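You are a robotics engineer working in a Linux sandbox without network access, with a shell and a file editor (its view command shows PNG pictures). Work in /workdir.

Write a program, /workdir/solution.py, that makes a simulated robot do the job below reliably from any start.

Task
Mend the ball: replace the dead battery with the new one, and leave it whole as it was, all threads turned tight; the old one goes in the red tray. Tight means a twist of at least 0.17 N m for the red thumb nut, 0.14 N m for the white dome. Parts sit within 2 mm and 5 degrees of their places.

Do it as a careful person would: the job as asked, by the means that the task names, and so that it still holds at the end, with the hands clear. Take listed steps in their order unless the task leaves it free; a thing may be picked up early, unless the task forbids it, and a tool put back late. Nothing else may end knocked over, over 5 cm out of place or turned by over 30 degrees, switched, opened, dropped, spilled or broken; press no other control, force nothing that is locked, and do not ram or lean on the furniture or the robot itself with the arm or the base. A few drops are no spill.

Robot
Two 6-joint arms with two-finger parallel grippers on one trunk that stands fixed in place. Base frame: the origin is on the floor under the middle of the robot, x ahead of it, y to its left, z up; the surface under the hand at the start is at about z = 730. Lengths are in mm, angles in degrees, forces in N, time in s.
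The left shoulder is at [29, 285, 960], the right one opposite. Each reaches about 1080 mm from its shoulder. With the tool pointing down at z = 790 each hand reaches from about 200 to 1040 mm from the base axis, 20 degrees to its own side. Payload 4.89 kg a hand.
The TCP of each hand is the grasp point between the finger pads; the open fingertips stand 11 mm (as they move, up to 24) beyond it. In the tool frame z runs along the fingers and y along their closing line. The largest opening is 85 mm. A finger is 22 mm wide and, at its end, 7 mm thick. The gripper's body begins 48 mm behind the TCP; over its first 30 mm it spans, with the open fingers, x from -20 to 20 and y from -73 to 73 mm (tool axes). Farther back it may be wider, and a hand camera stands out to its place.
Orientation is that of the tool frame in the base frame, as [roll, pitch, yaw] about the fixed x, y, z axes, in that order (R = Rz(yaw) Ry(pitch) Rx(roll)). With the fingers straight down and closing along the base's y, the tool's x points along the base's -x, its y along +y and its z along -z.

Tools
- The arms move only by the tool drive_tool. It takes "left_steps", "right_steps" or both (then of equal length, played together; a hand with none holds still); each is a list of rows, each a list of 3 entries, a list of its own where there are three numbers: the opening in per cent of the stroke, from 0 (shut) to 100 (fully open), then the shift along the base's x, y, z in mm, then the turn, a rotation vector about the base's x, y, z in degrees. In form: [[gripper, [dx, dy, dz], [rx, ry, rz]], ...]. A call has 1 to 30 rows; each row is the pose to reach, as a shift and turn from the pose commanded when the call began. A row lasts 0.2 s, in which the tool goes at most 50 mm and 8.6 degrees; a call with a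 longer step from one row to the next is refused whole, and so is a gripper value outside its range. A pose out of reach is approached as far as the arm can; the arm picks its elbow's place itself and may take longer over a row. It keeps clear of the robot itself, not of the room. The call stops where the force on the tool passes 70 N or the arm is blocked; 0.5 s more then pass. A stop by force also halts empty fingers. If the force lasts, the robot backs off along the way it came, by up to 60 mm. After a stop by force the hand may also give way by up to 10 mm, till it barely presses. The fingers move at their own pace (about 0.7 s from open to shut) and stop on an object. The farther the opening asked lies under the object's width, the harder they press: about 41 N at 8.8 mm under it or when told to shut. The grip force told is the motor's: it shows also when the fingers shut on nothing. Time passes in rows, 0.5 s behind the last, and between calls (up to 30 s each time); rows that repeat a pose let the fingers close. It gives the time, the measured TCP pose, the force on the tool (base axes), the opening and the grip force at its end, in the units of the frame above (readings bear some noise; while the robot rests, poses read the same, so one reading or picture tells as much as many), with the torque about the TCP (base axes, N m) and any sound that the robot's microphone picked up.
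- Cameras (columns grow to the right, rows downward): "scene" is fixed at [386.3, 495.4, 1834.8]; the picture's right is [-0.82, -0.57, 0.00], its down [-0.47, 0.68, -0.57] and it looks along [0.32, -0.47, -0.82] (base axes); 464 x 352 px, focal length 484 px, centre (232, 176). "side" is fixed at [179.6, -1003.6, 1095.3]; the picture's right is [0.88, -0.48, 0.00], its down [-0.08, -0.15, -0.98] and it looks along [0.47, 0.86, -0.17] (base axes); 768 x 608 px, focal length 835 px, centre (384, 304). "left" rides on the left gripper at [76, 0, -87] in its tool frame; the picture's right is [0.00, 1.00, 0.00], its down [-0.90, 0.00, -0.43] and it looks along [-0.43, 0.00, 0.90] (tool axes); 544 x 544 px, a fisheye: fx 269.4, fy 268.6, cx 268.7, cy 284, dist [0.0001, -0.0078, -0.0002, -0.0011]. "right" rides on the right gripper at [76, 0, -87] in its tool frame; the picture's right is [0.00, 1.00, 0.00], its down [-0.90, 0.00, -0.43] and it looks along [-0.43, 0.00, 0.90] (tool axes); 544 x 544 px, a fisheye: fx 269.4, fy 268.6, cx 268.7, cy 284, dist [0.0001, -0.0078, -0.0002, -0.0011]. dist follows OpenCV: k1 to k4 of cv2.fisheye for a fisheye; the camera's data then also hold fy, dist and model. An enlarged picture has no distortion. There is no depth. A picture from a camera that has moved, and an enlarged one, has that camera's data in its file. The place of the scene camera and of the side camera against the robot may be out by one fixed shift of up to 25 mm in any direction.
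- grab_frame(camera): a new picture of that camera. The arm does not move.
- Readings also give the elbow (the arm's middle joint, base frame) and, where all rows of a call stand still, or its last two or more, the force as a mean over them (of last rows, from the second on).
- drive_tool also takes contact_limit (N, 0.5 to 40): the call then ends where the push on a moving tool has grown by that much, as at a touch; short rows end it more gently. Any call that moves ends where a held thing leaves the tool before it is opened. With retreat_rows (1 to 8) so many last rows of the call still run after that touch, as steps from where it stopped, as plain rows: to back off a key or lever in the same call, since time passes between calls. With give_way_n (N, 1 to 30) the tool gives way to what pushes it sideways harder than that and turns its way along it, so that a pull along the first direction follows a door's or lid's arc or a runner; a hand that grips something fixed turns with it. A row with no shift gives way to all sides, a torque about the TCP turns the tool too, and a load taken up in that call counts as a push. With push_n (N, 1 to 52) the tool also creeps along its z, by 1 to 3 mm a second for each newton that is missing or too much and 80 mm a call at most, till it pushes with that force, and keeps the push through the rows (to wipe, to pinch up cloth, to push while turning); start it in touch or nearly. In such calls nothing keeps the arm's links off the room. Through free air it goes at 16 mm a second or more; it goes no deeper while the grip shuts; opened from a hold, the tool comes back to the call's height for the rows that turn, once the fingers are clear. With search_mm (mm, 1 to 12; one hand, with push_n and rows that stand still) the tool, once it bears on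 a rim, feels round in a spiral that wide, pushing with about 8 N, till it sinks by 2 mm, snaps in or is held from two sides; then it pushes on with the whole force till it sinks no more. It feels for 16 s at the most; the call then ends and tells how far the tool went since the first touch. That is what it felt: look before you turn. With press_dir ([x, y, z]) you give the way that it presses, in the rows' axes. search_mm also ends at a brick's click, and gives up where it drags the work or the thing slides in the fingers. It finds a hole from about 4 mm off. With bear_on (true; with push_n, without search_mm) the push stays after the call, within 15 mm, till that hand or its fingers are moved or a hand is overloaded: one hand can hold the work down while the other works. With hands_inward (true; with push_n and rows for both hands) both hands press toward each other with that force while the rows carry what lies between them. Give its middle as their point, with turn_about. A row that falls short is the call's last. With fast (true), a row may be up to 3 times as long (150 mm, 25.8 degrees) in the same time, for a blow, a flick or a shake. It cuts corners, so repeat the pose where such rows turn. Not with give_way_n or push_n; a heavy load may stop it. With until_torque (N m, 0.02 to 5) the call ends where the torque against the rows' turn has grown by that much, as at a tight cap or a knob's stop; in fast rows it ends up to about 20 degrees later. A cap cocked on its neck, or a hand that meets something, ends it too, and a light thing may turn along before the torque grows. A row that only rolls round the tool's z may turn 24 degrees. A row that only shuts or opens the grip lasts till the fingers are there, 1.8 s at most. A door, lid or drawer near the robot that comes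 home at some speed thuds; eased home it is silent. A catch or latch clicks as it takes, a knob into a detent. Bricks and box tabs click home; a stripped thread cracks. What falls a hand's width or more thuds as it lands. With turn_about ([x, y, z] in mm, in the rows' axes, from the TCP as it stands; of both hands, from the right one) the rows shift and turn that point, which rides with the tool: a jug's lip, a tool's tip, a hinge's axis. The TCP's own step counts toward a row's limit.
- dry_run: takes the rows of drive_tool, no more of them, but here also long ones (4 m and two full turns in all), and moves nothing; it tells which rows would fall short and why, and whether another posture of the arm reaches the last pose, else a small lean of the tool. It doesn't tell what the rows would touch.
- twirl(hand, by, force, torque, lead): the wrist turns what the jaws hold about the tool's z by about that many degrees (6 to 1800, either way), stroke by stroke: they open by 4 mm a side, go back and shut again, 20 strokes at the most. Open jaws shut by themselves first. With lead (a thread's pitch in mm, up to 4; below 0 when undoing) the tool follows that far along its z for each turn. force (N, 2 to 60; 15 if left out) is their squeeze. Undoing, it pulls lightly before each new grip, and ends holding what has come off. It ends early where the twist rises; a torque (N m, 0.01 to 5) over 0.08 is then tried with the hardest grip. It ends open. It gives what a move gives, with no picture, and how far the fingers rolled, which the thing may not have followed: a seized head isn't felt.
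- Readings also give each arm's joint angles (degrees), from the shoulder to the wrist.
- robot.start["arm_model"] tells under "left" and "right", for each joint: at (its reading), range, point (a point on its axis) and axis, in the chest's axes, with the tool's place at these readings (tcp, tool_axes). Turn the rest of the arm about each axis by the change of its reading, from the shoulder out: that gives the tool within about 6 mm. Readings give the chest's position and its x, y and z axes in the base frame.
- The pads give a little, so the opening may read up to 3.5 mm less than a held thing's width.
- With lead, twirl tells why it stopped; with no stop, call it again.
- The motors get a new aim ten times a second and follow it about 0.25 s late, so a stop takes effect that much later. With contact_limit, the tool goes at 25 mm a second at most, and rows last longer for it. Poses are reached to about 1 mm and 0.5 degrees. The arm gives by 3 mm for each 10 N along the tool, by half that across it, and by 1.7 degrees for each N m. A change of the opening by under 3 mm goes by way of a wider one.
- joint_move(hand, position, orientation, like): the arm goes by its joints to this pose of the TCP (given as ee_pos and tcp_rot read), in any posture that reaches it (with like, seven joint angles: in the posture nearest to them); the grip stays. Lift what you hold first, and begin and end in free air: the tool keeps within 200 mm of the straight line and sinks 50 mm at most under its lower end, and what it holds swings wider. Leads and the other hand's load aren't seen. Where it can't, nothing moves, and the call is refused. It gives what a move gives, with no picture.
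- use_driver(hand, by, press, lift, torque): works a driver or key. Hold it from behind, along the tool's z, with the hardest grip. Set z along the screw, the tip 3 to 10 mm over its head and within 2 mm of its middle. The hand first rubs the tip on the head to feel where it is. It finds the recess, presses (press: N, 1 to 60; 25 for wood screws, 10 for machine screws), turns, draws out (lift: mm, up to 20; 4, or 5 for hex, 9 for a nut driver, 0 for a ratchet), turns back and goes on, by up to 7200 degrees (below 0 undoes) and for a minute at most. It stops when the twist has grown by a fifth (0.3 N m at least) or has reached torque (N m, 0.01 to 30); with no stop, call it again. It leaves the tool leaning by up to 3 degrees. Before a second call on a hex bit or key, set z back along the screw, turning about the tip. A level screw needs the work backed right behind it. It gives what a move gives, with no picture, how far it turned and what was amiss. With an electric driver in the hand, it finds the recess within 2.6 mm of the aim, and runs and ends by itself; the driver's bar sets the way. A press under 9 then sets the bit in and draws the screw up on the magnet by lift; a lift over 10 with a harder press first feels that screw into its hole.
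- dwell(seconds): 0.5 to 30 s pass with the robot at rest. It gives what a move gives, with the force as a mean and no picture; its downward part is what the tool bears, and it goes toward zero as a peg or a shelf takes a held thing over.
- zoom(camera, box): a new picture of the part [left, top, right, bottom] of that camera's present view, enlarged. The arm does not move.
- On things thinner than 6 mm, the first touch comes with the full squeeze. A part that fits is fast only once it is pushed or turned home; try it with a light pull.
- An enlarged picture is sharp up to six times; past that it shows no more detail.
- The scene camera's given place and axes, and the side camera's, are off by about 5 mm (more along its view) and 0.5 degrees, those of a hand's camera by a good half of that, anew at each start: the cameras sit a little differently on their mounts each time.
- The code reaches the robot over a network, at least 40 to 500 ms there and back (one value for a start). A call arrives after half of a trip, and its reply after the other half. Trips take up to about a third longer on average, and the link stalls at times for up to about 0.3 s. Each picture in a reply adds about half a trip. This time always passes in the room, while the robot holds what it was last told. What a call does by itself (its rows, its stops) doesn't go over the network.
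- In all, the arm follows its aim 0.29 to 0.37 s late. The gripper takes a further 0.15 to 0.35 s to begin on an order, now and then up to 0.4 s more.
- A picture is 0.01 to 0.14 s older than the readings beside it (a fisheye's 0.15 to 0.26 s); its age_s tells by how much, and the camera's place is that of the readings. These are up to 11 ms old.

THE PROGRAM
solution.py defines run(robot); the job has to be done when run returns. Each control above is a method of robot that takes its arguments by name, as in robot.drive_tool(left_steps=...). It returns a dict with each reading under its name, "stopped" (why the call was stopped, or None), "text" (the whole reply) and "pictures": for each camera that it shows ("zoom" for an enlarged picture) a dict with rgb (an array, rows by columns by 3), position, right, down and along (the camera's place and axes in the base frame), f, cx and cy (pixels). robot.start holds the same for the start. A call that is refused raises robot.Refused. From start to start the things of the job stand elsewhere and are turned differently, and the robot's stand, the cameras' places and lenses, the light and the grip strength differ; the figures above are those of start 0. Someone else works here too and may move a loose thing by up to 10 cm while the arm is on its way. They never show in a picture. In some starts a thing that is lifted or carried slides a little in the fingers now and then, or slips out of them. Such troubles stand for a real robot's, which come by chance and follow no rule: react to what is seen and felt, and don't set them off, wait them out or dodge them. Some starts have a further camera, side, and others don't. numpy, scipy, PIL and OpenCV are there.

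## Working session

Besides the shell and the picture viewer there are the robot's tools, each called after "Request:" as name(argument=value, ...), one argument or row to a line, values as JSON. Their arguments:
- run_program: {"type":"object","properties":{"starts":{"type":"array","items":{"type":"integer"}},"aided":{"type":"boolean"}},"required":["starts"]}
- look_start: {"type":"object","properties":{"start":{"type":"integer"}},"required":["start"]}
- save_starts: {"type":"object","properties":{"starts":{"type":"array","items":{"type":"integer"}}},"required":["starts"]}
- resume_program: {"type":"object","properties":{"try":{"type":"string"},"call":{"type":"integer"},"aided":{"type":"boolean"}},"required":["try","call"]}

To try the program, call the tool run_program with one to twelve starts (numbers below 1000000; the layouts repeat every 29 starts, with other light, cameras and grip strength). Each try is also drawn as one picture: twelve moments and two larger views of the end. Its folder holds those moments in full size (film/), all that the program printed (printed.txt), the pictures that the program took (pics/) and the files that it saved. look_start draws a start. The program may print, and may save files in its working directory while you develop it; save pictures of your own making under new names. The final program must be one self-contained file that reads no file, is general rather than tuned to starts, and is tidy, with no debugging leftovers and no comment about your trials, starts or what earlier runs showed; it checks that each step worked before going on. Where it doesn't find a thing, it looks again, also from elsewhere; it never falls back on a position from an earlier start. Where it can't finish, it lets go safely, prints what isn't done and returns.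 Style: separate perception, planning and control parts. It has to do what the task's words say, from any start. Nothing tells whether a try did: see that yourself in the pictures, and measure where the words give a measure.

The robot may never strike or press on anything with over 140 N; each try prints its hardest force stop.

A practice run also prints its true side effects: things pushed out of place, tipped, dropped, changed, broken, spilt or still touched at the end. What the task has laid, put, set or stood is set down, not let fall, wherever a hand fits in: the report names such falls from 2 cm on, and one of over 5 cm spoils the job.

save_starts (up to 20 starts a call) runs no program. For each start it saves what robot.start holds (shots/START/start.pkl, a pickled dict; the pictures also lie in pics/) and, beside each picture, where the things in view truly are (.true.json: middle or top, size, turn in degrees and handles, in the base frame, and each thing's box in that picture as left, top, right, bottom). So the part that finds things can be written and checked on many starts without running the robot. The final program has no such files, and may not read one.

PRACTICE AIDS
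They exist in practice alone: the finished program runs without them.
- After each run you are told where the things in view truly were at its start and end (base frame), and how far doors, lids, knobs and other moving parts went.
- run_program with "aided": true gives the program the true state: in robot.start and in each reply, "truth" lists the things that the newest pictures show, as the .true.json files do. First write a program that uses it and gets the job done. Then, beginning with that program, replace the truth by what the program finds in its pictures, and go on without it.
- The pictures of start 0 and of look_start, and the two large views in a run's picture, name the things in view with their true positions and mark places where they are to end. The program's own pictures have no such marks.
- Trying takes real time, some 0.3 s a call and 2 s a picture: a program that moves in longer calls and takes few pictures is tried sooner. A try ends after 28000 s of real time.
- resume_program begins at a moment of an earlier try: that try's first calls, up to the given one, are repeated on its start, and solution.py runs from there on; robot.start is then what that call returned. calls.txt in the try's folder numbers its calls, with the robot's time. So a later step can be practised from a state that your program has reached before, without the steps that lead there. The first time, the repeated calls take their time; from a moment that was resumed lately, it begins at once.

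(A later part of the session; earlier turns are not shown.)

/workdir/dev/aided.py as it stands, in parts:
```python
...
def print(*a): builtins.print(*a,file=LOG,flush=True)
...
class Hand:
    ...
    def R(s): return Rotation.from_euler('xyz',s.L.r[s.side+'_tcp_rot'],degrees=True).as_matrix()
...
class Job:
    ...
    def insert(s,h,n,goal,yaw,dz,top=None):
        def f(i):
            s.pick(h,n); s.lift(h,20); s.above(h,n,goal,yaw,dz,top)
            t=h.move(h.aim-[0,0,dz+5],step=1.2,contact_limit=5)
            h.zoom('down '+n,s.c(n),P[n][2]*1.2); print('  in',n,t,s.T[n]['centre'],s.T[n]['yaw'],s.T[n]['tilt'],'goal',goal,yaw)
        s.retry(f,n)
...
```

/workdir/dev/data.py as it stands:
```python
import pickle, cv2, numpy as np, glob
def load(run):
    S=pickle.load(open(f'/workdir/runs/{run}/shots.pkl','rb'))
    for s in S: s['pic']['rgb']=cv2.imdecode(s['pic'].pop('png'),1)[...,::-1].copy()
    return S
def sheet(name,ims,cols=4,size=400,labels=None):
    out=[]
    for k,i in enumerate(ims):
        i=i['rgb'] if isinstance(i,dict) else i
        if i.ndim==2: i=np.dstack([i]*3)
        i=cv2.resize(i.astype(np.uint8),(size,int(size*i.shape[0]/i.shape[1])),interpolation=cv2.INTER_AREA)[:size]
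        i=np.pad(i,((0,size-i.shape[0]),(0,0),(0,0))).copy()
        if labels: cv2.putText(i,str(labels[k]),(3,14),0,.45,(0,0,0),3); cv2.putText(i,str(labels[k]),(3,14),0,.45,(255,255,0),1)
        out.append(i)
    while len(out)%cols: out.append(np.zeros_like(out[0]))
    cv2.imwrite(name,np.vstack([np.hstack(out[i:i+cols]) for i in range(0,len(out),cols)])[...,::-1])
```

View /tmp/v/a.png

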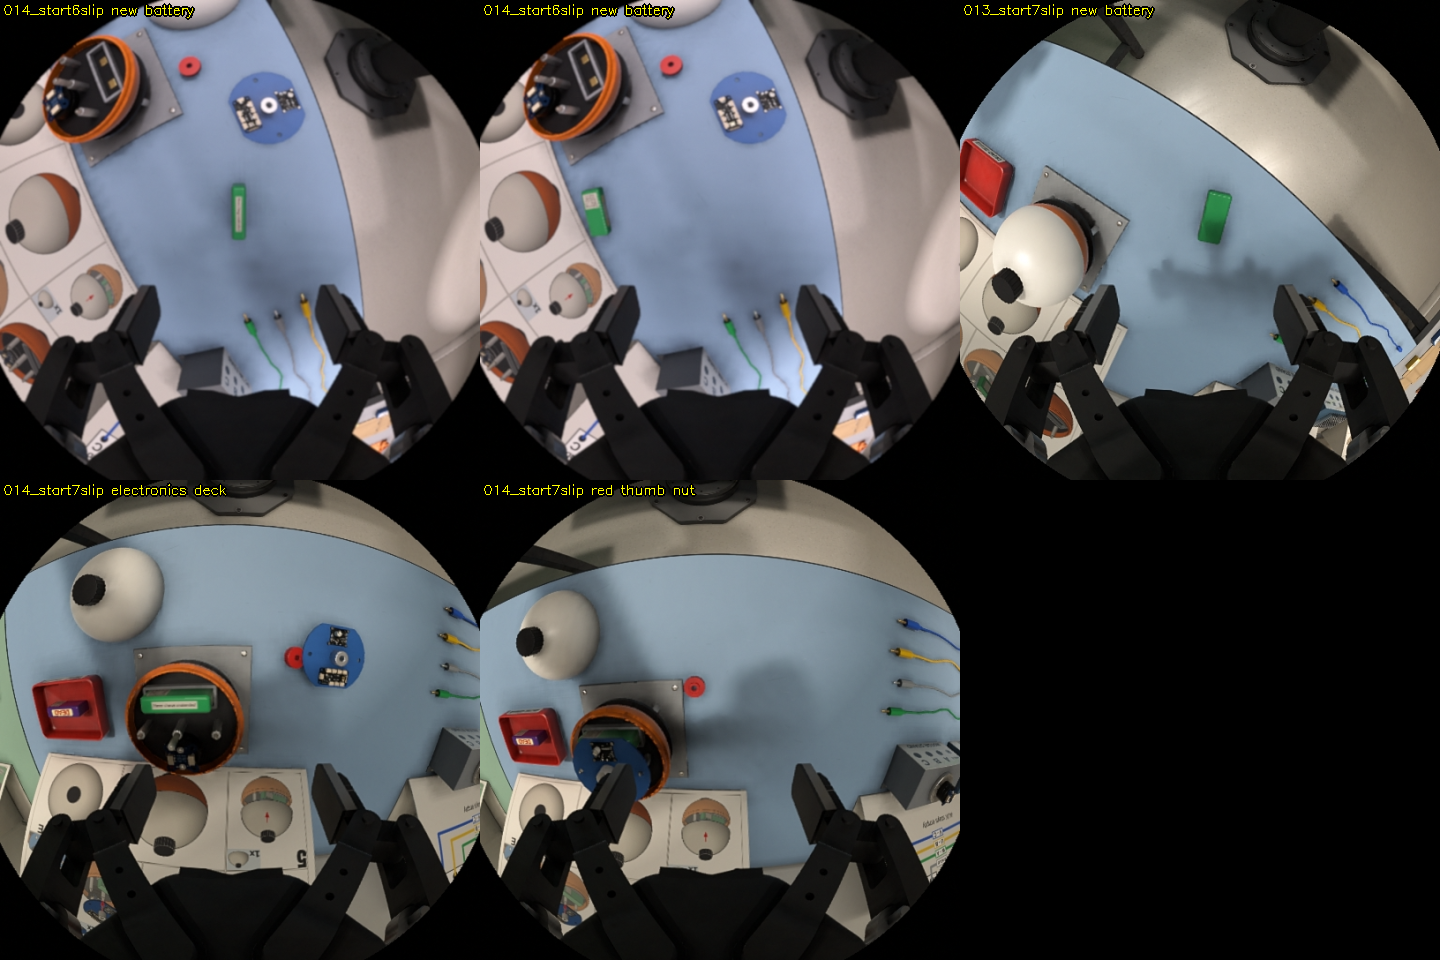

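```bash
cd /workdir
cat > src/a_geometry.py <<'E'
"""Mends the ball: takes off dome, nut and deck, swaps the battery and puts everything back tight.

The file has five parts: geometry, what is known of the things, perception, planning and control.
Lengths are in mm, angles in degrees. A pose or place is a 4 x 4 matrix.
"""
import itertools
from collections import namedtuple
from dataclasses import dataclass

import cv2
import numpy as np
from scipy import ndimage
from scipy.optimize import least_squares
from scipy.spatial.transform import Rotation


# ====================================================================================== geometry

LEVEL = np.eye(3)
UP = np.array([0.0, 0.0, 1.0])


def pose(position=(0, 0, 0), rotation=LEVEL):
    matrix = np.eye(4)
    matrix[:3, :3], matrix[:3, 3] = rotation, position
    return matrix


def turn(axes, angles):
    return Rotation.from_euler(axes, angles, degrees=True).as_matrix()


def apply(frame, points):
    return np.asarray(points, float) @ frame[:3, :3].T + frame[:3, 3]


def nudged(frame, change, axes=LEVEL):
    """The pose shifted along and turned about the given axes by six numbers."""
    twist = Rotation.from_rotvec(axes @ change[3:], degrees=True).as_matrix()
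    return pose(frame[:3, 3] + axes @ change[:3], twist @ frame[:3, :3])


def raised(frame, height):
    return pose(UP * height) @ frame


def middle(frame):
    return frame[:3, 3]


def wrap(angle):
    return (angle + 180) % 360 - 180


def yaw_of(frame):
    return np.degrees(np.arctan2(frame[1, 0], frame[0, 0]))


def tilt_of(frame):
    return np.degrees(np.arccos(np.clip(frame[2, 2], -1, 1)))


def gap(a, b):
    """The level distance between points."""
    return np.linalg.norm(np.asarray(a)[..., :2] - np.asarray(b)[..., :2], axis=-1)


def ring(radius, z, count=48):
    angle = np.arange(count) * 2 * np.pi / count
    return np.c_[radius * np.cos(angle), radius * np.sin(angle), np.full(count, float(z))]


def lattice(xs, ys, zs):
    return np.array(list(itertools.product(xs, ys, zs)), float)


def rounded_box(size, radius):
    bulge = lattice(*[(0, 1, 2)] * 3)[1:]
    bulge *= radius / np.linalg.norm(bulge, axis=1, keepdims=True)
    return (lattice(*[(-1, 1)] * 3)[:, None] * (np.array(size) / 2 - radius + bulge)).reshape(-1, 3)


def ramp(value, low, high):
    return np.clip((value - low) / (high - low), 0, 1)
E
cat > src/b_things.py <<'E'


# ==================================================================================== the things
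# A look gives each pixel of a picture a number that is high on the thing and low around it.

TABLE_Z = 730
TABLE_TINT = (-0.18, 0.14)


def greenness(picture):
    return np.minimum(-picture.red - 1.1 * picture.blue, -1.5 * picture.red)


def redness(picture):
    return picture.red - 1.8 * np.abs(picture.blue)


def green(picture):
    return ramp(greenness(picture), 0.1, 0.55)


def not_green(picture):
    return 1 - ramp(greenness(picture), 0.3, 0.9)


def red(picture):
    return ramp(redness(picture), 0.05, 0.5)


def deep_red(picture):
    return 1.5 * ramp(redness(picture), 0.3, 1.1)


def not_red(picture):
    return 1.5 - deep_red(picture)


def purple(picture):
    return ramp(np.minimum(picture.red + 0.9 * picture.blue, 1.5 * picture.blue), 0.1, 0.55)


def blue(picture):
    return ramp(np.minimum(-picture.red, picture.blue), 0.2, 0.44)


def not_blue(picture):
    return 1 - blue(picture)


def bright(picture):
    return 2 * np.log(picture.light + 40)


def dark(picture):
    return -bright(picture)


def white(picture):
    warmth = np.clip(picture.red - picture.blue, -0.4, 0.2)
    return 2.5 * warmth + 0.6 * np.log(picture.light) - 3 * np.maximum(picture.red - 0.2, 0)


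def table_top(picture):
    off_red, off_blue = picture.red - TABLE_TINT[0], picture.blue - TABLE_TINT[1]
    return (np.abs(off_blue - off_red - 0.03) < 0.13) & (np.abs(off_blue + off_red) < 0.12) & (picture.light > 45)


@dataclass(frozen=True, eq=False)
class Thing:
    """A thing's make-up, in its own frame: the origin in its middle, z up."""
    name: str
    solid: np.ndarray               # corners of the room that it takes up
    outlines: tuple                 # (corners of a convex shape, look); the first is its coloured bulk
    is_round: bool = False
    attitudes: tuple = (LEVEL,)     # the ways it can lie that have different outlines
    twins: tuple = (LEVEL,)         # turns that keep its outline, told apart by its marks
    marks: tuple = ()               # (points on a face, that face's normal, look)
    seat: tuple = (0, 0, 0)         # its middle in the ball's frame, whose origin is on the table
    entry: float = 0                # how far over its seat it is clear of what guides it
    grip_width: float = 0           # 0: its own width
    grip_depth: float = 0           # how far the fingertips go below its top
    grip_slack: float = 0           # how much wider the fingers open for it
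    pitch: float = 0                # of its thread
    travel: float = 0               # of its thread
    tight: float = 0                # the twist asked for, N m

    @property
    def radius(self):
        return np.linalg.norm(self.solid[:, :2], axis=1).max()


def battery(name, outlines, **rest):
    return Thing(name, lattice((-31.5, 31.5), (-8, 8), (-14, 14)), outlines,
                 attitudes=(LEVEL, turn('x', 90)), seat=(0, -28, 75), entry=16,
                 grip_depth=14, grip_slack=10, **rest)


KNOB_OUTLINE = (np.r_[ring(15.6, 37), ring(15.6, 21.4)], dark)
SHELL = np.concatenate([ring(60 * np.cos(angle), 60 * np.sin(angle) - 36.3, 72)
                        for angle in np.radians(np.arange(0, 76, 5))])
DECK_PLATE = np.clip(ring(44.1, -6.6, 24), (-99, -38.2, -99), (99, 38.2, 99))
CELL = rounded_box((63, 15.9, 28.1), 3.5)

KNOB = Thing('knob', KNOB_OUTLINE[0], (KNOB_OUTLINE,), is_round=True)
DOME = Thing('white dome', np.r_[ring(60.5, -37), ring(16, 37)], (KNOB_OUTLINE, (SHELL, white)),
             is_round=True, seat=(0, 0, 106), entry=14, grip_width=32, grip_depth=13.5, grip_slack=18,
             pitch=3, travel=3, tight=0.14)
NUT = Thing('red thumb nut', np.r_[ring(12.5, 6), ring(12.5, -4), ring(7, -6)],
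            ((np.r_[ring(12.25, 6.1), ring(12.25, -2)], red), (ring(12.2, 6.1), deep_red),
             (ring(3.35, 6.1), not_red)),
            is_round=True, attitudes=(LEVEL, turn('x', 180), turn('x', 90)), seat=(0, 0, 112), entry=14,
            grip_width=25, grip_depth=9.5, grip_slack=16, pitch=1, travel=6, tight=0.17)
DECK = Thing('deck', np.r_[DECK_PLATE - 1.4 * UP, ring(9, 8)],
             ((DECK_PLATE, blue), (ring(2.2, -6.6) + (35, 0, 0), not_blue),
              (ring(2.2, -6.6) - (35, 0, 0), not_blue)),
             twins=(LEVEL, turn('z', 180)),
             marks=((lattice((-18, -17, 17, 18), range(20, 31, 2), (-5,)), UP, not_blue),),
             seat=(0, 0, 98), entry=29, grip_width=18, grip_depth=11.5, grip_slack=16)
DEAD_BATTERY = battery('dead battery', ((CELL, purple),))
NEW_BATTERY = battery('new battery', ((CELL, green), (lattice((-20.2, 20.2), (-3.6, 3.6), (14,)), not_green)),
                      twins=(LEVEL, turn('z', 180), turn('x', 180), turn('y', 180)),
                      marks=((lattice(range(-8, 9, 2), (-2, 0, 2), (14,)), UP, not_green),
                             (lattice(range(10, 25, 2), (-8,), range(0, 8, 2)), (0, -1, 0), not_green)))
TRAY = Thing('red tray', lattice((-60, 60), (-42.5, 42.5), (-14, 14)),
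             ((np.r_[rounded_box((120, 85, 12), 6) + 8 * UP, rounded_box((108, 73, 12), 6) - 8 * UP], red),))
CONTACTS = Thing('battery contacts', lattice((-21, 21), (-32, -24), (0,)),
                 tuple((lattice((x - 4.5, x + 4.5), (-31.5, -24.5), (0,)), bright) for x in (-16, 16)),
                 seat=(0, 0, 61))

BALL_STEPS = ((100, 8), (63, 74), (47, 102), (15, 118))     # radius and height of the open ball on its plate
BOWL_RADIUS = 60
TRAY_FLOOR = 4


def fingertip(opening):
    """How far the fingertips stand beyond the grasp point."""
    return np.interp(opening, (17, 34, 60, 85), (24.2, 23.0, 18.9, 10.9))


def finger_span(opening, back):
    """How far the outside of a finger is from the tool's axis, so far behind the fingertip."""
    flare = np.interp(back, (0, 8, 25, 45, 70), (8, 13, 19, 39, 60))
    return np.minimum(opening / 2 + flare, 74)
E
cat > src/c_perception.py <<'E'


# ==================================================================================== perception

Match = namedtuple('Match', 'place quality mount_change')

RESTING = np.array([5, 5, 0.3, 0.05, 0.05, 10])         # how far a pose may be from its guess, by axis
UPRIGHT = np.array([5, 5, 5, 0.5, 0.5, 10])
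ANYHOW = np.array([8, 8, 8, 12, 12, 15])
IN_HAND = np.array([1, 0.7, 4, 0.7, 4, 4])
MOUNT = np.array([3, 3, 3, 0.3, 0.3, 0.3])


class Picture:
    """A hand camera's picture, with its colours and the geometry to measure in it."""

    def __init__(self, data, tool, mount, opening, cast):
        self.tool, self.camera, self.opening = tool, tool @ mount, opening
        self.focal = np.array([data['f'], data.get('fy', data['f'])])
        self.centre = np.array([data['cx'], data['cy']])
        self.lens = [*data['dist'][::-1], 1] if data.get('model') == 'fisheye' else None
        rgb = cv2.GaussianBlur(data['rgb'].astype(np.float32), (0, 0), 0.8) + 6
        self.size = np.array(rgb.shape[1::-1])
        self.light = rgb.mean(axis=2)
        self.red = np.log(rgb[..., 0] / rgb[..., 1]) - cast[0]
        self.blue = np.log(rgb[..., 2] / rgb[..., 1]) - cast[1]

    def project(self, points, mount_change=None):
        camera = self.camera if mount_change is None else nudged(self.camera, mount_change, self.camera[:3, :3])
        local = (np.asarray(points, float) - middle(camera)) @ camera[:3, :3]
        if self.lens is None:
            return self.centre + self.focal * local[..., :2] / local[..., 2:]
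        aside = np.linalg.norm(local[..., :2], axis=-1, keepdims=True) + 1e-9
        angle = np.arctan2(aside, local[..., 2:])
        return self.centre + self.focal * local[..., :2] / aside * angle * np.polyval(self.lens, angle ** 2)

    def rays(self, pixels):
        flat = (np.asarray(pixels, float) - self.centre) / self.focal
        aside = np.linalg.norm(flat, axis=-1, keepdims=True) + 1e-9
        angle = np.arctan(aside) if self.lens is None else aside / np.polyval(self.lens, aside ** 2)
        return np.concatenate([flat / aside * np.sin(angle), np.cos(angle)], axis=-1) @ self.camera[:3, :3].T

    def on_level(self, pixels, z):
        rays, eye = self.rays(pixels), middle(self.camera)
        return eye + rays * (z - eye[2]) / np.minimum(rays[..., 2:], -1e-3)

    def scale(self, point):
        """Pixels to the mm at a point."""
        offset = point - middle(self.camera)
        return self.focal[0] / (offset @ self.camera[:3, 2] if self.lens is None else np.linalg.norm(offset))

    def shows(self, pixels, margin=1.5):
        """Which pixels lie in the picture and aren't covered by the gripper."""
        shown = ((pixels > 3) & (pixels < self.size - 4)).all(axis=-1)
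        if self.lens is not None:
            shown &= np.linalg.norm((pixels - self.centre) / self.focal, axis=-1) < 1.05
        rays = self.rays(pixels) @ self.tool[:3, :3]
        eye = apply(np.linalg.inv(self.tool), middle(self.camera))
        for x in (12, 4, -4, -12):
            crossing = eye + rays * (x - eye[0]) / np.minimum(rays[..., :1], -1e-3)
            aside, back = np.abs(crossing[..., 1]), fingertip(self.opening) - crossing[..., 2]
            shown &= ((back < -margin) | (aside > finger_span(self.opening, back) + 1 + margin)
                      | ((aside < self.opening / 2 - margin) & (back < 55)))
        return shown


def sample(image, pixels):
    return ndimage.map_coordinates(image.astype(np.float32), [pixels[..., 1], pixels[..., 0]],
                                   order=1, mode='nearest')


def colour_cast(picture):
    """How far the camera's colours are off, judged by the pale blue table in a picture with none taken out."""
    pixels = picture.project(lattice(range(600, 900, 10), range(-300, 300, 10), (TABLE_Z,)))
    pixels = pixels[picture.shows(pixels, 6)]
    tints = np.c_[sample(picture.red, pixels), sample(picture.blue, pixels)]
    bluish = tints[(tints[:, 1] - tints[:, 0] > 0.05) & (sample(picture.light, pixels) > 70)]
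    return np.median(bluish, axis=0) - TABLE_TINT if len(bluish) > 50 else np.zeros(2)


def outline(picture, corners, place):
    """Points on a convex shape's outline in a picture, in the shape's frame, and the outline's normals."""
    flat = picture.project(apply(place, corners))
    order = cv2.convexHull(flat.astype(np.float32), returnPoints=False)[:, 0]
    order = np.r_[order, order[0]]
    sides = np.diff(flat[order], axis=0)
    lengths = np.linalg.norm(sides, axis=1)
    run = np.r_[0, np.cumsum(lengths)]
    count = int(np.clip(run[-1] / picture.scale(middle(place)), 20, 120))
    stations = (np.arange(count) + 0.5) / count * run[-1]
    side = np.searchsorted(run, stations) - 1
    share = ((stations - run[side]) / lengths[side])[:, None]
    points = corners[order[side]] * (1 - share) + corners[order[side + 1]] * share
    return points, np.c_[sides[side, 1], -sides[side, 0]] / lengths[side, None]


def edges(picture, image, corners, place, reach, mount_change):
    """Looks across a shape's outline, within reach, for where the image drops.

    Gives the outline's points, normals that turn pixels into mm, the pixels found and which are clear edges.
    """
    points, normals = outline(picture, corners, place)
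    pixels, scale = picture.project(apply(place, points), mount_change), picture.scale(middle(place))
    step = max(0.1, 0.3 / scale)
    offsets = np.arange(-reach - 6 * step, reach + 6.5 * step, step)
    profiles = sample(image, pixels[:, None] + normals[:, None] * offsets[:, None] * scale)
    drops = np.lib.stride_tricks.sliding_window_view(profiles, 13, axis=1) @ np.sign(np.arange(6, -7, -1)) / 6
    offsets = offsets[6:-6]
    best = np.argmax(drops * np.exp(-0.5 * (offsets / reach) ** 2), axis=1)[:, None]
    around = np.clip(best + np.arange(-3, 4), 0, len(offsets) - 1)
    strength = np.take_along_axis(drops, best, axis=1)
    weights = np.maximum(np.take_along_axis(drops, around, axis=1) - 0.6 * strength, 1e-9)
    found = pixels + normals * scale * np.average(offsets[around], axis=1, weights=weights)[:, None]
    shown = picture.shows(pixels) & picture.shows(found)
    return points[shown], normals[shown] / scale, found[shown], strength[shown, 0] > 0.15


def fit(thing, pictures, guess, spread, axes=LEVEL, reaches=(7, 4, 2, 1.2), calibrate=False):
    """Moves a guessed place, and if asked the camera's mount, till the thing's outlines lie on the edges seen.

    The quality is the share of the visible outlines that ends on an edge.
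    """
    spread = np.r_[spread, MOUNT] if calibrate else spread
    change = np.zeros(len(spread))
    layers = [(picture, look(picture), corners) for picture in pictures for corners, look in thing.outlines]

    def unpack(change):
        return nudged(guess, change[:6], axes), change[6:] if calibrate else None

    def misses(change):
        place, mount_change = unpack(change)
        return np.concatenate([
            np.where(clear, ((picture.project(apply(place, points), mount_change) - found) * normals).sum(1), 9)
            for picture, points, normals, found, clear in pairs])

    def residuals(change):
        miss, soft = misses(change), reach / 4
        return np.r_[np.sign(miss) * soft * np.sqrt(np.log1p((miss / soft) ** 2)) / 0.6, change / spread]

    for reach in reaches:
        place, mount_change = unpack(change)
        pairs = [(picture, *edges(picture, image, corners, place, reach, mount_change))
                 for picture, image, corners in layers]
        change = least_squares(residuals, change, method='lm', max_nfev=150).x
    on_edge = np.abs(misses(change)) < reaches[-1] / 2
    place, mount_change = unpack(change)
    return Match(place, on_edge.sum() / max(len(on_edge), 30), mount_change)


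def hull(pixels):
    return cv2.convexHull(np.asarray(pixels, np.float32))


def centroid(shape):
    moments = cv2.moments(shape)
    return np.array([moments['m10'], moments['m01']]) / moments['m00']


def patches(picture, thing):
    """The hulls of the patches that have the thing's colour."""
    mask = (thing.outlines[0][1](picture) > 0.5).astype(np.uint8)
    mask = cv2.morphologyEx(mask, cv2.MORPH_OPEN, np.ones((2, 2) if picture.lens else (5, 5), np.uint8))
    contours, _ = cv2.findContours(mask, cv2.RETR_EXTERNAL, cv2.CHAIN_APPROX_SIMPLE)
    return [hull(contour) for contour in contours if cv2.contourArea(contour) > 30]


def guesses(thing, centre, sights):
    """For each attitude, (overlap, place) of the turn at which the thing best covers the (picture, patch) pairs."""
    corners = thing.outlines[0][0]

    def overlap(place):
        shares = []
        for picture, patch in sights:
            shape = hull(picture.project(apply(place, corners)))
            common, _ = cv2.intersectConvexConvex(shape, patch)
            shares.append(common / (cv2.contourArea(shape) + cv2.contourArea(patch) - common))
        return np.mean(shares)

    for attitude in thing.attitudes:
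        yaws = (0,) if thing.is_round and abs(attitude[2, 2]) > 0.9 else range(0, 180, 10)
        turns = [turn('z', yaw) @ attitude for yaw in yaws]
        places = [pose(centre - rotation @ corners.mean(axis=0), rotation) for rotation in turns]
        yield max(((overlap(place), place) for place in places), key=lambda pair: pair[0])


def sightings(thing, picture, table_z, ball):
    """(overlap, rough place) of each patch in a wide picture that could be the thing, on the table or in the ball."""
    if thing is DOME:
        levels = (table_z - DOME.solid[:, 2].min(), table_z + DOME.seat[2])
        found = [spot_dome([picture], level) for level in levels]
        return [(0.9, place) for place, in_ball in zip(found, (False, True))
                if place is not None and in_ball == (gap(middle(place), middle(ball)) < BOWL_RADIUS)]
    result = []
    for patch in patches(picture, thing):
        centre = picture.on_level(centroid(patch), table_z + thing.seat[2])
        if thing is TRAY or gap(centre, middle(ball)) > BOWL_RADIUS:
            centre = picture.on_level(centroid(patch), table_z - thing.solid[:, 2].min())
        if gap(centre, middle(picture.camera)) < 600:
            result.append(max(guesses(thing, centre, [(picture, patch)]), key=lambda pair: pair[0]))
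    return [pair for pair in result if pair[0] > 0.4]


def spot_dome(pictures, z):
    """Where all pictures show a black knob on a white dome whose middle is at this height, or None."""
    spots = lattice(range(450, 1050, 4), range(-450, 450, 4), (z,))
    knob = np.r_[ring(7, 37, 4), ring(0, 33, 1)]
    shell = np.r_[ring(35, 12.5, 6), ring(50, -3, 6)]
    contrast = np.full(len(spots), np.inf)
    for picture in pictures:
        on_knob, on_shell = (picture.project(spots[:, None] + points) for points in (knob, shell))
        pale = np.where(np.abs(picture.blue - picture.red + 0.1) < 0.3, picture.light, 1)
        ratio = np.percentile(sample(pale, on_shell), 30, axis=1) / sample(picture.light, on_knob).max(axis=1)
        contrast = np.minimum(contrast, ratio * picture.shows(on_knob[:, -1], 4))
    best = np.argmax(contrast)
    if contrast[best] < 1.6:
        return None
    peak = (gap(spots, spots[best]) < 20) & (contrast > 0.7 * contrast[best])
    return pose(spots[peak].mean(axis=0))


def triangulate(sights):
    """The point that the middles of (picture, patch) pairs have in common."""
    across = [np.eye(3) - np.outer(ray, ray) for ray in (picture.rays(centroid(patch)) for picture, patch in sights)]
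    return np.linalg.solve(sum(across), sum(a @ middle(picture.camera) for a, (picture, _) in zip(across, sights)))


def level_frame(thing, place):
    """The frame made of the thing's own axes whose z is nearest to up, with x along the pads that would hold it."""
    x, y, z = place[:3, :3].T
    if thing.is_round and abs(z[2]) < 0.7:
        x, z = z, UP - z * z[2]
    elif thing is DECK:
        x = y
    elif abs(y[2]) > abs(z[2]):
        z = y
    z = z * np.sign(z[2]) / np.linalg.norm(z)
    return pose(middle(place), np.c_[x, np.cross(z, x), z])


def levelled(thing, place):
    """The place with the thing's lean taken out."""
    correction, _ = Rotation.align_vectors([UP], [level_frame(thing, place)[:3, 2]])
    return pose(middle(place), correction.as_matrix() @ place[:3, :3])


def resting_on(thing, place, z):
    return raised(place, z - apply(place, thing.solid)[:, 2].min())


def refined(thing, pictures, match, table_z):
    """The match made exact where the thing proves to stand level, or level on the table."""
    if tilt_of(level_frame(thing, match.place)) > 7:
        return match
    level = levelled(thing, match.place)
    standing = resting_on(thing, level, table_z)
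    guess, spread = (standing, RESTING) if abs(standing[2, 3] - level[2, 3]) < 2.5 else (level, UPRIGHT)
    exact = fit(thing, pictures, guess, spread, reaches=(2, 1.2))
    return exact if exact.quality > match.quality - 0.08 else match


def right_way_round(thing, pictures, place):
    """Of the places with the same outline, the one at which the thing's marks are where the pictures show them."""
    def evidence(candidate):
        total = 0
        for picture, (points, normal, look) in itertools.product(pictures, thing.marks):
            points = apply(candidate, points)
            view = middle(picture.camera) - points.mean(axis=0)
            facing = candidate[:3, :3] @ normal @ view / np.linalg.norm(view)
            total += max(facing - 0.15, 0) * (sample(look(picture), picture.project(points)).mean() - 0.6)
        return total

    return max((place @ pose(rotation=twin) for twin in thing.twins), key=evidence)


def measure(thing, pictures, rough, table_z):
    """The best match of the thing, however it lies near its rough place, in close pictures from two sides."""
    starts = [rough]
    if thing is not DOME:
        sights = []
        for picture in pictures:
            centre, scale = picture.project(middle(rough)), picture.scale(middle(rough))
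            near = [patch for patch in patches(picture, thing) if gap(centroid(patch), centre) < 30 * scale]
            sights += [(picture, max(near, key=cv2.contourArea))] if near else []
        if len(sights) == len(pictures):
            starts += [place for _, place in guesses(thing, triangulate(sights), sights)]
    matches = [refined(thing, pictures, fit(thing, pictures, start, ANYHOW), table_z) for start in starts]
    best = max(matches, key=lambda match: match.quality)
    return best._replace(place=right_way_round(thing, pictures, best.place))
E
cat > dev/load.py <<'E'
import sys; sys.path.insert(0,'/workdir/dev')
import glob
for _f in sorted(glob.glob('/workdir/src/*.py')): exec(compile(open(_f).read(),_f,'exec'))
from data import load, sheet
np.set_printoptions(precision=2,suppress=True,linewidth=200)
BYNAME={'white dome':DOME,'red thumb nut':NUT,'electronics deck':DECK,'dead battery':DEAD_BATTERY,'new battery':NEW_BATTERY,'red tray':TRAY}
RUNS=['012_start1','012_start4','014_start6','014_start7','014_start8','014_start12','014_start15','014_start20']
def tpose(t): return pose(t['centre'],turn('z',t['yaw']))
def old(run,verbose=False):
    S=load(run); M={}; C={}
    def mk(s):
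        side=s['side']; r=s['readings']; d=s['pic']; tool=pose(r[side+'_ee_pos'],turn('xyz',r[side+'_tcp_rot']))
        if side not in M:
            M[side]=np.linalg.inv(tool)@pose(d['position'],Rotation.from_matrix(np.array([d['right'],d['down'],d['along']]).T).as_matrix())
            C[side]=colour_cast(Picture(d,tool,M[side],85,(0,0)))
        p=Picture(d,tool,M[side],r[side+'_gripper_width'],C[side]); p.rgb=d['rgb']; return p
    for s in S[:2]: mk(s)
    for side in M:
        K=[s for s in S if s['tag']=='calib' and s['side']==side and s['pic'].get('model')!='fisheye']
        if not K: continue
        c=np.array(K[0]['truth']['white dome']['centre'])
        m=fit(KNOB,[mk(s) for s in K],pose(c+[3,-3,0]),np.array([10,10,.2,.01,.01,.01]),reaches=(10,7,4,2,1.5),calibrate=True)
        M[side]=M[side]@nudged(np.eye(4),m.mount_change)
        if verbose: print(run,side,middle(m.place)-c,'q %.2f'%m.quality,m.mount_change,'cast',C[side])
    for s in S: s['mk']=(lambda s=s: mk(s))
    return S
def draw(p,thing,place,im=None):
    im=p.rgb.copy() if im is None else im
    for V,_ in thing.outlines:
        P,N=outline(p,V,place)
        for b in p.project(apply(place,P)): cv2.circle(im,tuple(int(v) for v in b),2,(0,255,255),-1)
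    return im
E
cat > /tmp/t10.py <<'E'
exec(open('/workdir/dev/load.py').read())
import time
ims=[];lab=[]
for run in RUNS:
    S=old(run,True); B=tpose(S[0]['truth']['white dome']); B[2,3]=730
    t0=time.time(); P=[s['mk']() for s in S[:2]]; d=spot_dome(P,836); print('  dome2',None if d is None else middle(d)-middle(B),'%.1fs'%(time.time()-t0))
    for s in S:
        if s['pic'].get('model')!='fisheye' or not s['tag'].startswith(('hover','slip ','tray')): continue
        n='red tray' if s['tag']=='tray' else s['tag'].split(' ',1)[1]; th=BYNAME[n]; p=s['mk'](); t=s['truth'][n]
        L=sightings(th,p,730,B); E=sorted([(round(float(gap(middle(pl),t['centre'])),1),round(float(o),2)) for o,pl in L])
        if len(E)!=1 or E[0][0]>5 or E[0][1]<.7: print('   ',s['tag'],t['centre'],t['tilt'],E)
    s=[s for s in S if s['tag']=='open'][0]; p=s['mk'](); im=p.rgb.copy(); im[table_top(p)]=(0,255,255); g=np.dstack(np.meshgrid(np.arange(544),np.arange(544))); im[~p.shows(g)]//=2; ims.append(im); lab.append(run)
sheet('/tmp/v/a.png',ims,4,400,lab)
E
python3 /tmp/t10.py
```

```text
012_start1 left [-0.02 -0.03  0.  ] q 0.92 [-2.05 -1.18  0.65  0.22  0.04  0.05] cast [ 0.07 -0.06]
012_start1 right [ 0.03 -0.05 -0.01] q 0.94 [-0.18 -0.75 -1.77 -0.1   0.05  0.05] cast [ 0.08 -0.06]
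  dome2 None 0.3s
    hover electronics deck [771.0, 41.0, 828.0] 0 [(5.8, 0.88)]
    tray [771.0, -140.0, 744.0] 0 [(5.9, 0.89)]
    hover electronics deck [611.0, 140.0, 738.0] 0 [(5.7, 0.88)]
012_start4 left [-0.29  0.55 -0.  ] q 0.93 [ 2.02  1.05  0.27  0.07  0.03 -0.01] cast [ 0.05 -0.06]
012_start4 right [ 0.18  0.32 -0.  ] q 0.96 [ 0.81 -3.73 -2.93 -0.13 -0.15 -0.08] cast [ 0.02 -0.02]
  dome2 None 0.4s
    hover electronics deck [871.0, -60.0, 828.0] 0 [(5.5, 0.87)]
    tray [871.0, -240.0, 744.0] 0 [(5.2, 0.89)]
    hover new battery [852.0, 116.0, 744.0] 0 [(1.0, 0.85), (207.4, 0.47)]
    hover new battery [702.0, 180.0, 744.0] 0 [(0.1, 0.88), (511.8, 0.47)]
014_start6 left [ 0.03  0.13 -0.  ] q 0.94 [-0.91  1.95  1.29  0.27 -0.31 -0.1 ] cast [0.08 0.03]
014_start6 right [-0.07 -0.04  0.  ] q 0.93 [-1.3   0.81  1.06  0.4  -0.06 -0.02] cast [0.02 0.  ]
  dome2 None 0.2s
    hover electronics deck [821.0, 39.0, 828.0] 0 [(6.0, 0.88)]
    tray [821.0, -140.0, 744.0] 0 [(6.0, 0.89)]
    hover new battery [734.0, 239.0, 744.0] 0 [(0.8, 0.93), (190.8, 0.4)]
    slip new battery [735.0, 240.0, 744.0] 0 [(1.8, 0.93), (246.0, 0.4)]
    slip new battery [882.0, 182.0, 738.0] 90 [(2.1, 0.94), (308.4, 0.41)]
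014_start7 left [-0.02  0.08  0.  ] q 0.96 [-0.65  0.07  0.78  0.03  0.18  0.01] cast [ 0.04 -0.04]
014_start7 right [-0.03 -0.11 -0.  ] q 0.96 [2.18 2.48 0.31 0.27 0.07 0.01] cast [ 0.05 -0.06]
  dome2 None 0.2s
    hover electronics deck [821.0, -60.0, 828.0] 0 [(5.5, 0.88)]
    tray [821.0, -240.0, 744.0] 0 [(6.0, 0.89)]
014_start8 left [0.02 0.12 0.02] q 0.92 [-1.6  -0.88  4.98 -0.05 -0.14 -0.05] cast [ 0.07 -0.06]
014_start8 right [-0.06 -0.1  -0.02] q 0.94 [ 2.33  1.16 -4.46  0.05  0.13  0.02] cast [ 0.04 -0.07]
  dome2 None 0.3s
    hover electronics deck [771.0, -10.0, 828.0] 0 []
    tray [771.0, -190.0, 744.0] 0 [(6.6, 0.89)]
    hover new battery [636.0, 34.0, 744.0] 0 [(1.8, 0.74), (367.5, 0.41)]
    hover electronics deck [653.0, 171.0, 738.0] 0 [(5.5, 0.88)]
    slip white dome [443.0, 11.0, 37.0] 0 [(518.1, 0.9)]
    hover white dome [443.0, 11.0, 37.0] 0 [(324.1, 0.9)]
    hover white dome [443.0, 11.0, 37.0] 0 []
    hover white dome [443.0, 11.0, 37.0] 0 []
    hover white dome [443.0, 11.0, 37.0] 0 []
014_start12 left [0.01 0.11 0.02] q 0.93 [ 0.32  0.53  4.47 -0.18  0.21  0.12] cast [ 0.08 -0.05]
014_start12 right [-0.04 -0.11 -0.01] q 0.95 [-1.34  2.84 -1.14 -0.3  -0.05 -0.  ] cast [ 0.07 -0.05]
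  dome2 None 0.3s
    hover electronics deck [821.0, 90.0, 828.0] 0 [(5.3, 0.88)]
014_start15 left [0.01 0.12 0.02] q 0.93 [-1.25  0.8   4.75  0.03  0.09  0.07] cast [ 0.07 -0.06]
014_start15 right [-0.13 -0.17  0.01] q 0.93 [-3.56 -2.22  0.65  0.23  0.07  0.12] cast [ 0.06 -0.06]
  dome2 None 0.2s
    hover electronics deck [871.0, 90.0, 828.0] 0 [(5.9, 0.88)]
    tray [871.0, -90.0, 744.0] 0 [(6.0, 0.89)]
    hover new battery [730.0, -141.0, 744.0] 0 [(0.6, 0.89), (214.7, 0.47), (412.4, 0.43)]
    hover electronics deck [781.0, 219.0, 738.0] 0 [(5.6, 0.88)]
014_start20 left [0.1  0.07 0.  ] q 0.93 [ 2.59  3.11  2.03 -0.45  0.04 -0.01] cast [0.01 0.02]
014_start20 right [ 0.08 -0.08  0.05] q 0.96 [ 0.32 -0.9  10.87  0.49 -0.08 -0.05] cast [0.02 0.01]
  dome2 None 0.2s
    hover electronics deck [821.0, 90.0, 828.0] 0 [(5.6, 0.88)]
    tray [673.0, 227.0, 744.0] 0 [(5.6, 0.9)]
```

View /tmp/v/a.png

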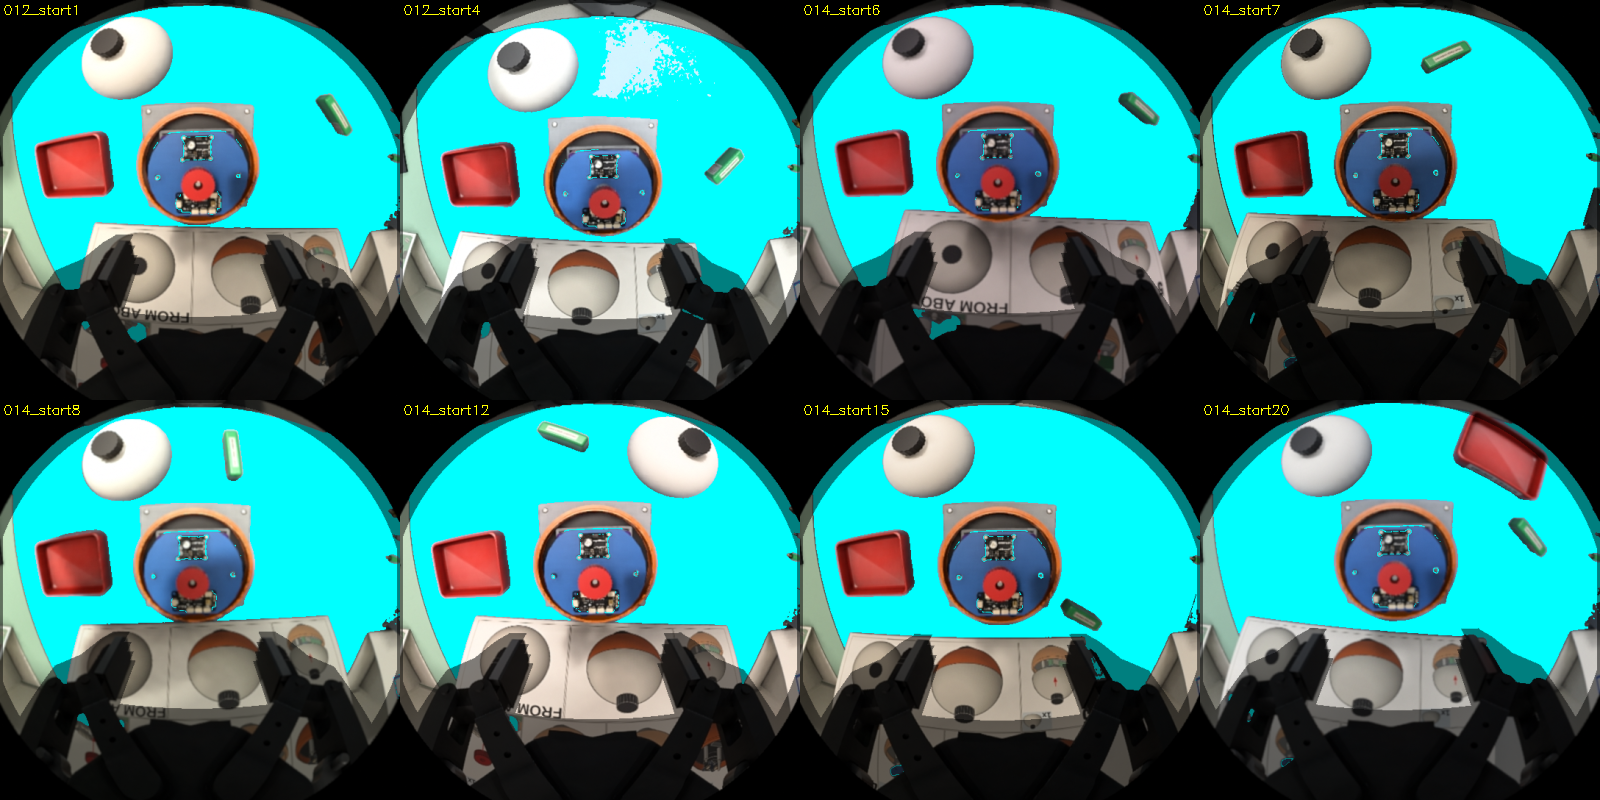

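```bash
cd /workdir; cat > /tmp/t11.py <<'E'
exec(open('/workdir/dev/load.py').read())
rng=np.random.default_rng(1); R={}; bad=[];lab=[]
for run in RUNS:
    S=old(run)
    if run=='014_start8':
        for s in [s for s in S if s['tag']=='hover electronics deck'][:2]:
            p=s['mk'](); bad+=[p.rgb,np.clip(np.minimum(-p.red,p.blue)*500,0,255)]; lab+=['deck','score']
    for s in S:
        if s['pic'].get('model')=='fisheye' or ' ' not in s['tag']: continue
        k,n=s['tag'].split(' ',1); t=s['truth'][n]; th=BYNAME[n]
        if t['tilt']>8 or k in('down','slip','parked'): continue
        p=s['mk'](); T=tpose(t); held=k in('gripped','off','carried','above')
        if held: m=fit(th,[p],nudged(T,np.r_[0,0,rng.uniform(-3,3),0,rng.uniform(-3,3),rng.uniform(-3,3)],p.tool[:3,:3]),IN_HAND,p.tool[:3,:3])
        else: m=fit(th,[p],nudged(T,np.r_[rng.uniform(-3,3,2),0,0,0,rng.uniform(-3,3)]),RESTING)
        e=np.r_[p.tool[:3,:3].T@(middle(m.place)-middle(T)),0 if th.is_round else wrap(yaw_of(m.place)-t['yaw']),tilt_of(m.place)-t['tilt'],m.quality]
        R.setdefault((n,held),[]).append(e)
        if (np.abs(e[:3]).max()>1.6 or abs(e[3:5]).max()>2.5 or m.quality<.55) and not(th is DEAD_BATTERY and held):
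            print(run,s['tag'],e); bad.append(draw(p,th,m.place)); lab.append(run[4:]+' '+s['tag'])
for k,v in R.items(): v=np.array(v); print(k,len(v),'med',np.median(v,0),'sd',v.std(0),'minq %.2f'%v[:,5].min())
sheet('/tmp/v/a.png',bad[:18],6,300,lab)
E
time python3 /tmp/t11.py
```

```text
012_start1 off red thumb nut [-1.11  0.34  0.66  0.    5.35  0.68]
012_start4 hover dead battery [-1.94 -0.72  0.11 -0.32  0.    0.87]
014_start6 around dead battery [-2.6  -0.77  0.24  0.64 -2.    0.71]
014_start7 off red thumb nut [-0.36  0.15  0.92  0.    8.93  0.71]
014_start7 hover electronics deck [-0.2  -1.92  0.04  3.27 -6.99  0.59]
014_start7 around electronics deck [ 0.6  -1.78  0.03  2.43 -7.    0.58]
014_start8 off red thumb nut [-1.17 -0.36  0.83  0.    6.29  0.76]
014_start8 gripped electronics deck [-0.4   0.13  0.35  0.33  2.68  0.82]
014_start8 carried electronics deck [ 0.23 -0.38 -0.85 -0.48  3.21  0.83]
014_start8 around dead battery [-4.32 -1.21  0.09  0.82 -1.    0.57]
014_start8 hover white dome [-0.11  0.24  0.07  0.    0.    0.52]
014_start8 around white dome [-0.32  0.61  0.08  0.    0.    0.53]
014_start8 around white dome [-0.22  0.58  0.06  0.    0.    0.52]
014_start8 hover white dome [-0.3   0.45  0.03  0.    0.    0.53]
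014_start8 around white dome [-0.37  0.42  0.04  0.    0.    0.53]
014_start8 hover white dome [-0.09  0.64  0.05  0.    0.    0.53]
014_start8 around white dome [-0.25  0.6   0.06  0.    0.    0.51]
014_start12 off red thumb nut [-1.12  0.21  1.05  0.    7.41  0.65]
014_start12 around dead battery [-3.03  0.09  0.26 -0.42 -2.    0.72]
014_start15 off red thumb nut [-0.7  -0.19  1.22  0.    6.74  0.64]
014_start20 carried electronics deck [-0.33  0.01 -1.04  0.73  2.96  0.85]
014_start20 around dead battery [-2.45  1.03  0.28 -0.3  -2.    0.74]
('white dome', False) 34 med [-0.12  0.17  0.1   0.    0.01  0.79] sd [0.29 0.29 0.13 0.   0.01 0.15] minq 0.51
('white dome', True) 37 med [-0.1  -0.09  0.39  0.    0.43  0.83] sd [0.32 0.31 0.32 0.   0.21 0.06] minq 0.72
('red thumb nut', False) 29 med [-0.2  -0.03 -0.03  0.    0.    0.94] sd [0.22 0.34 0.06 0.   0.   0.05] minq 0.78
('red thumb nut', True) 40 med [-0.36  0.07  0.47  0.    0.18  0.89] sd [0.34 0.27 0.41 0.   2.57 0.12] minq 0.60
('electronics deck', False) 34 med [-0.41 -0.04  0.03  0.36  0.01  0.87] sd [0.44 0.52 0.14 0.75 1.65 0.08] minq 0.58
('electronics deck', True) 35 med [-0.41 -0.08  0.12  0.35  1.16  0.85] sd [0.38 0.29 0.47 0.47 0.93 0.04] minq 0.74
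('dead battery', False) 16 med [-0.85 -0.16  0.17 -0.01  0.    0.86] sd [1.21 0.59 0.08 0.57 0.92 0.11] minq 0.57
('dead battery', True) 17 med [-1.15  0.12  0.37  0.3   2.32  0.97] sd [0.93 0.24 1.02 0.5  2.14 0.11] minq 0.67
('new battery', False) 23 med [-0.11  0.06 -0.04  0.04  0.    1.  ] sd [0.3  0.41 0.08 0.29 0.   0.05] minq 0.83
('new battery', True) 24 med [-0.03 -0.08 -0.21  0.05  0.44  1.  ] sd [0.43 0.29 0.53 0.32 0.26 0.01] minq 0.94
real	0m36.279s
user	0m34.179s
sys	0m1.973s
```

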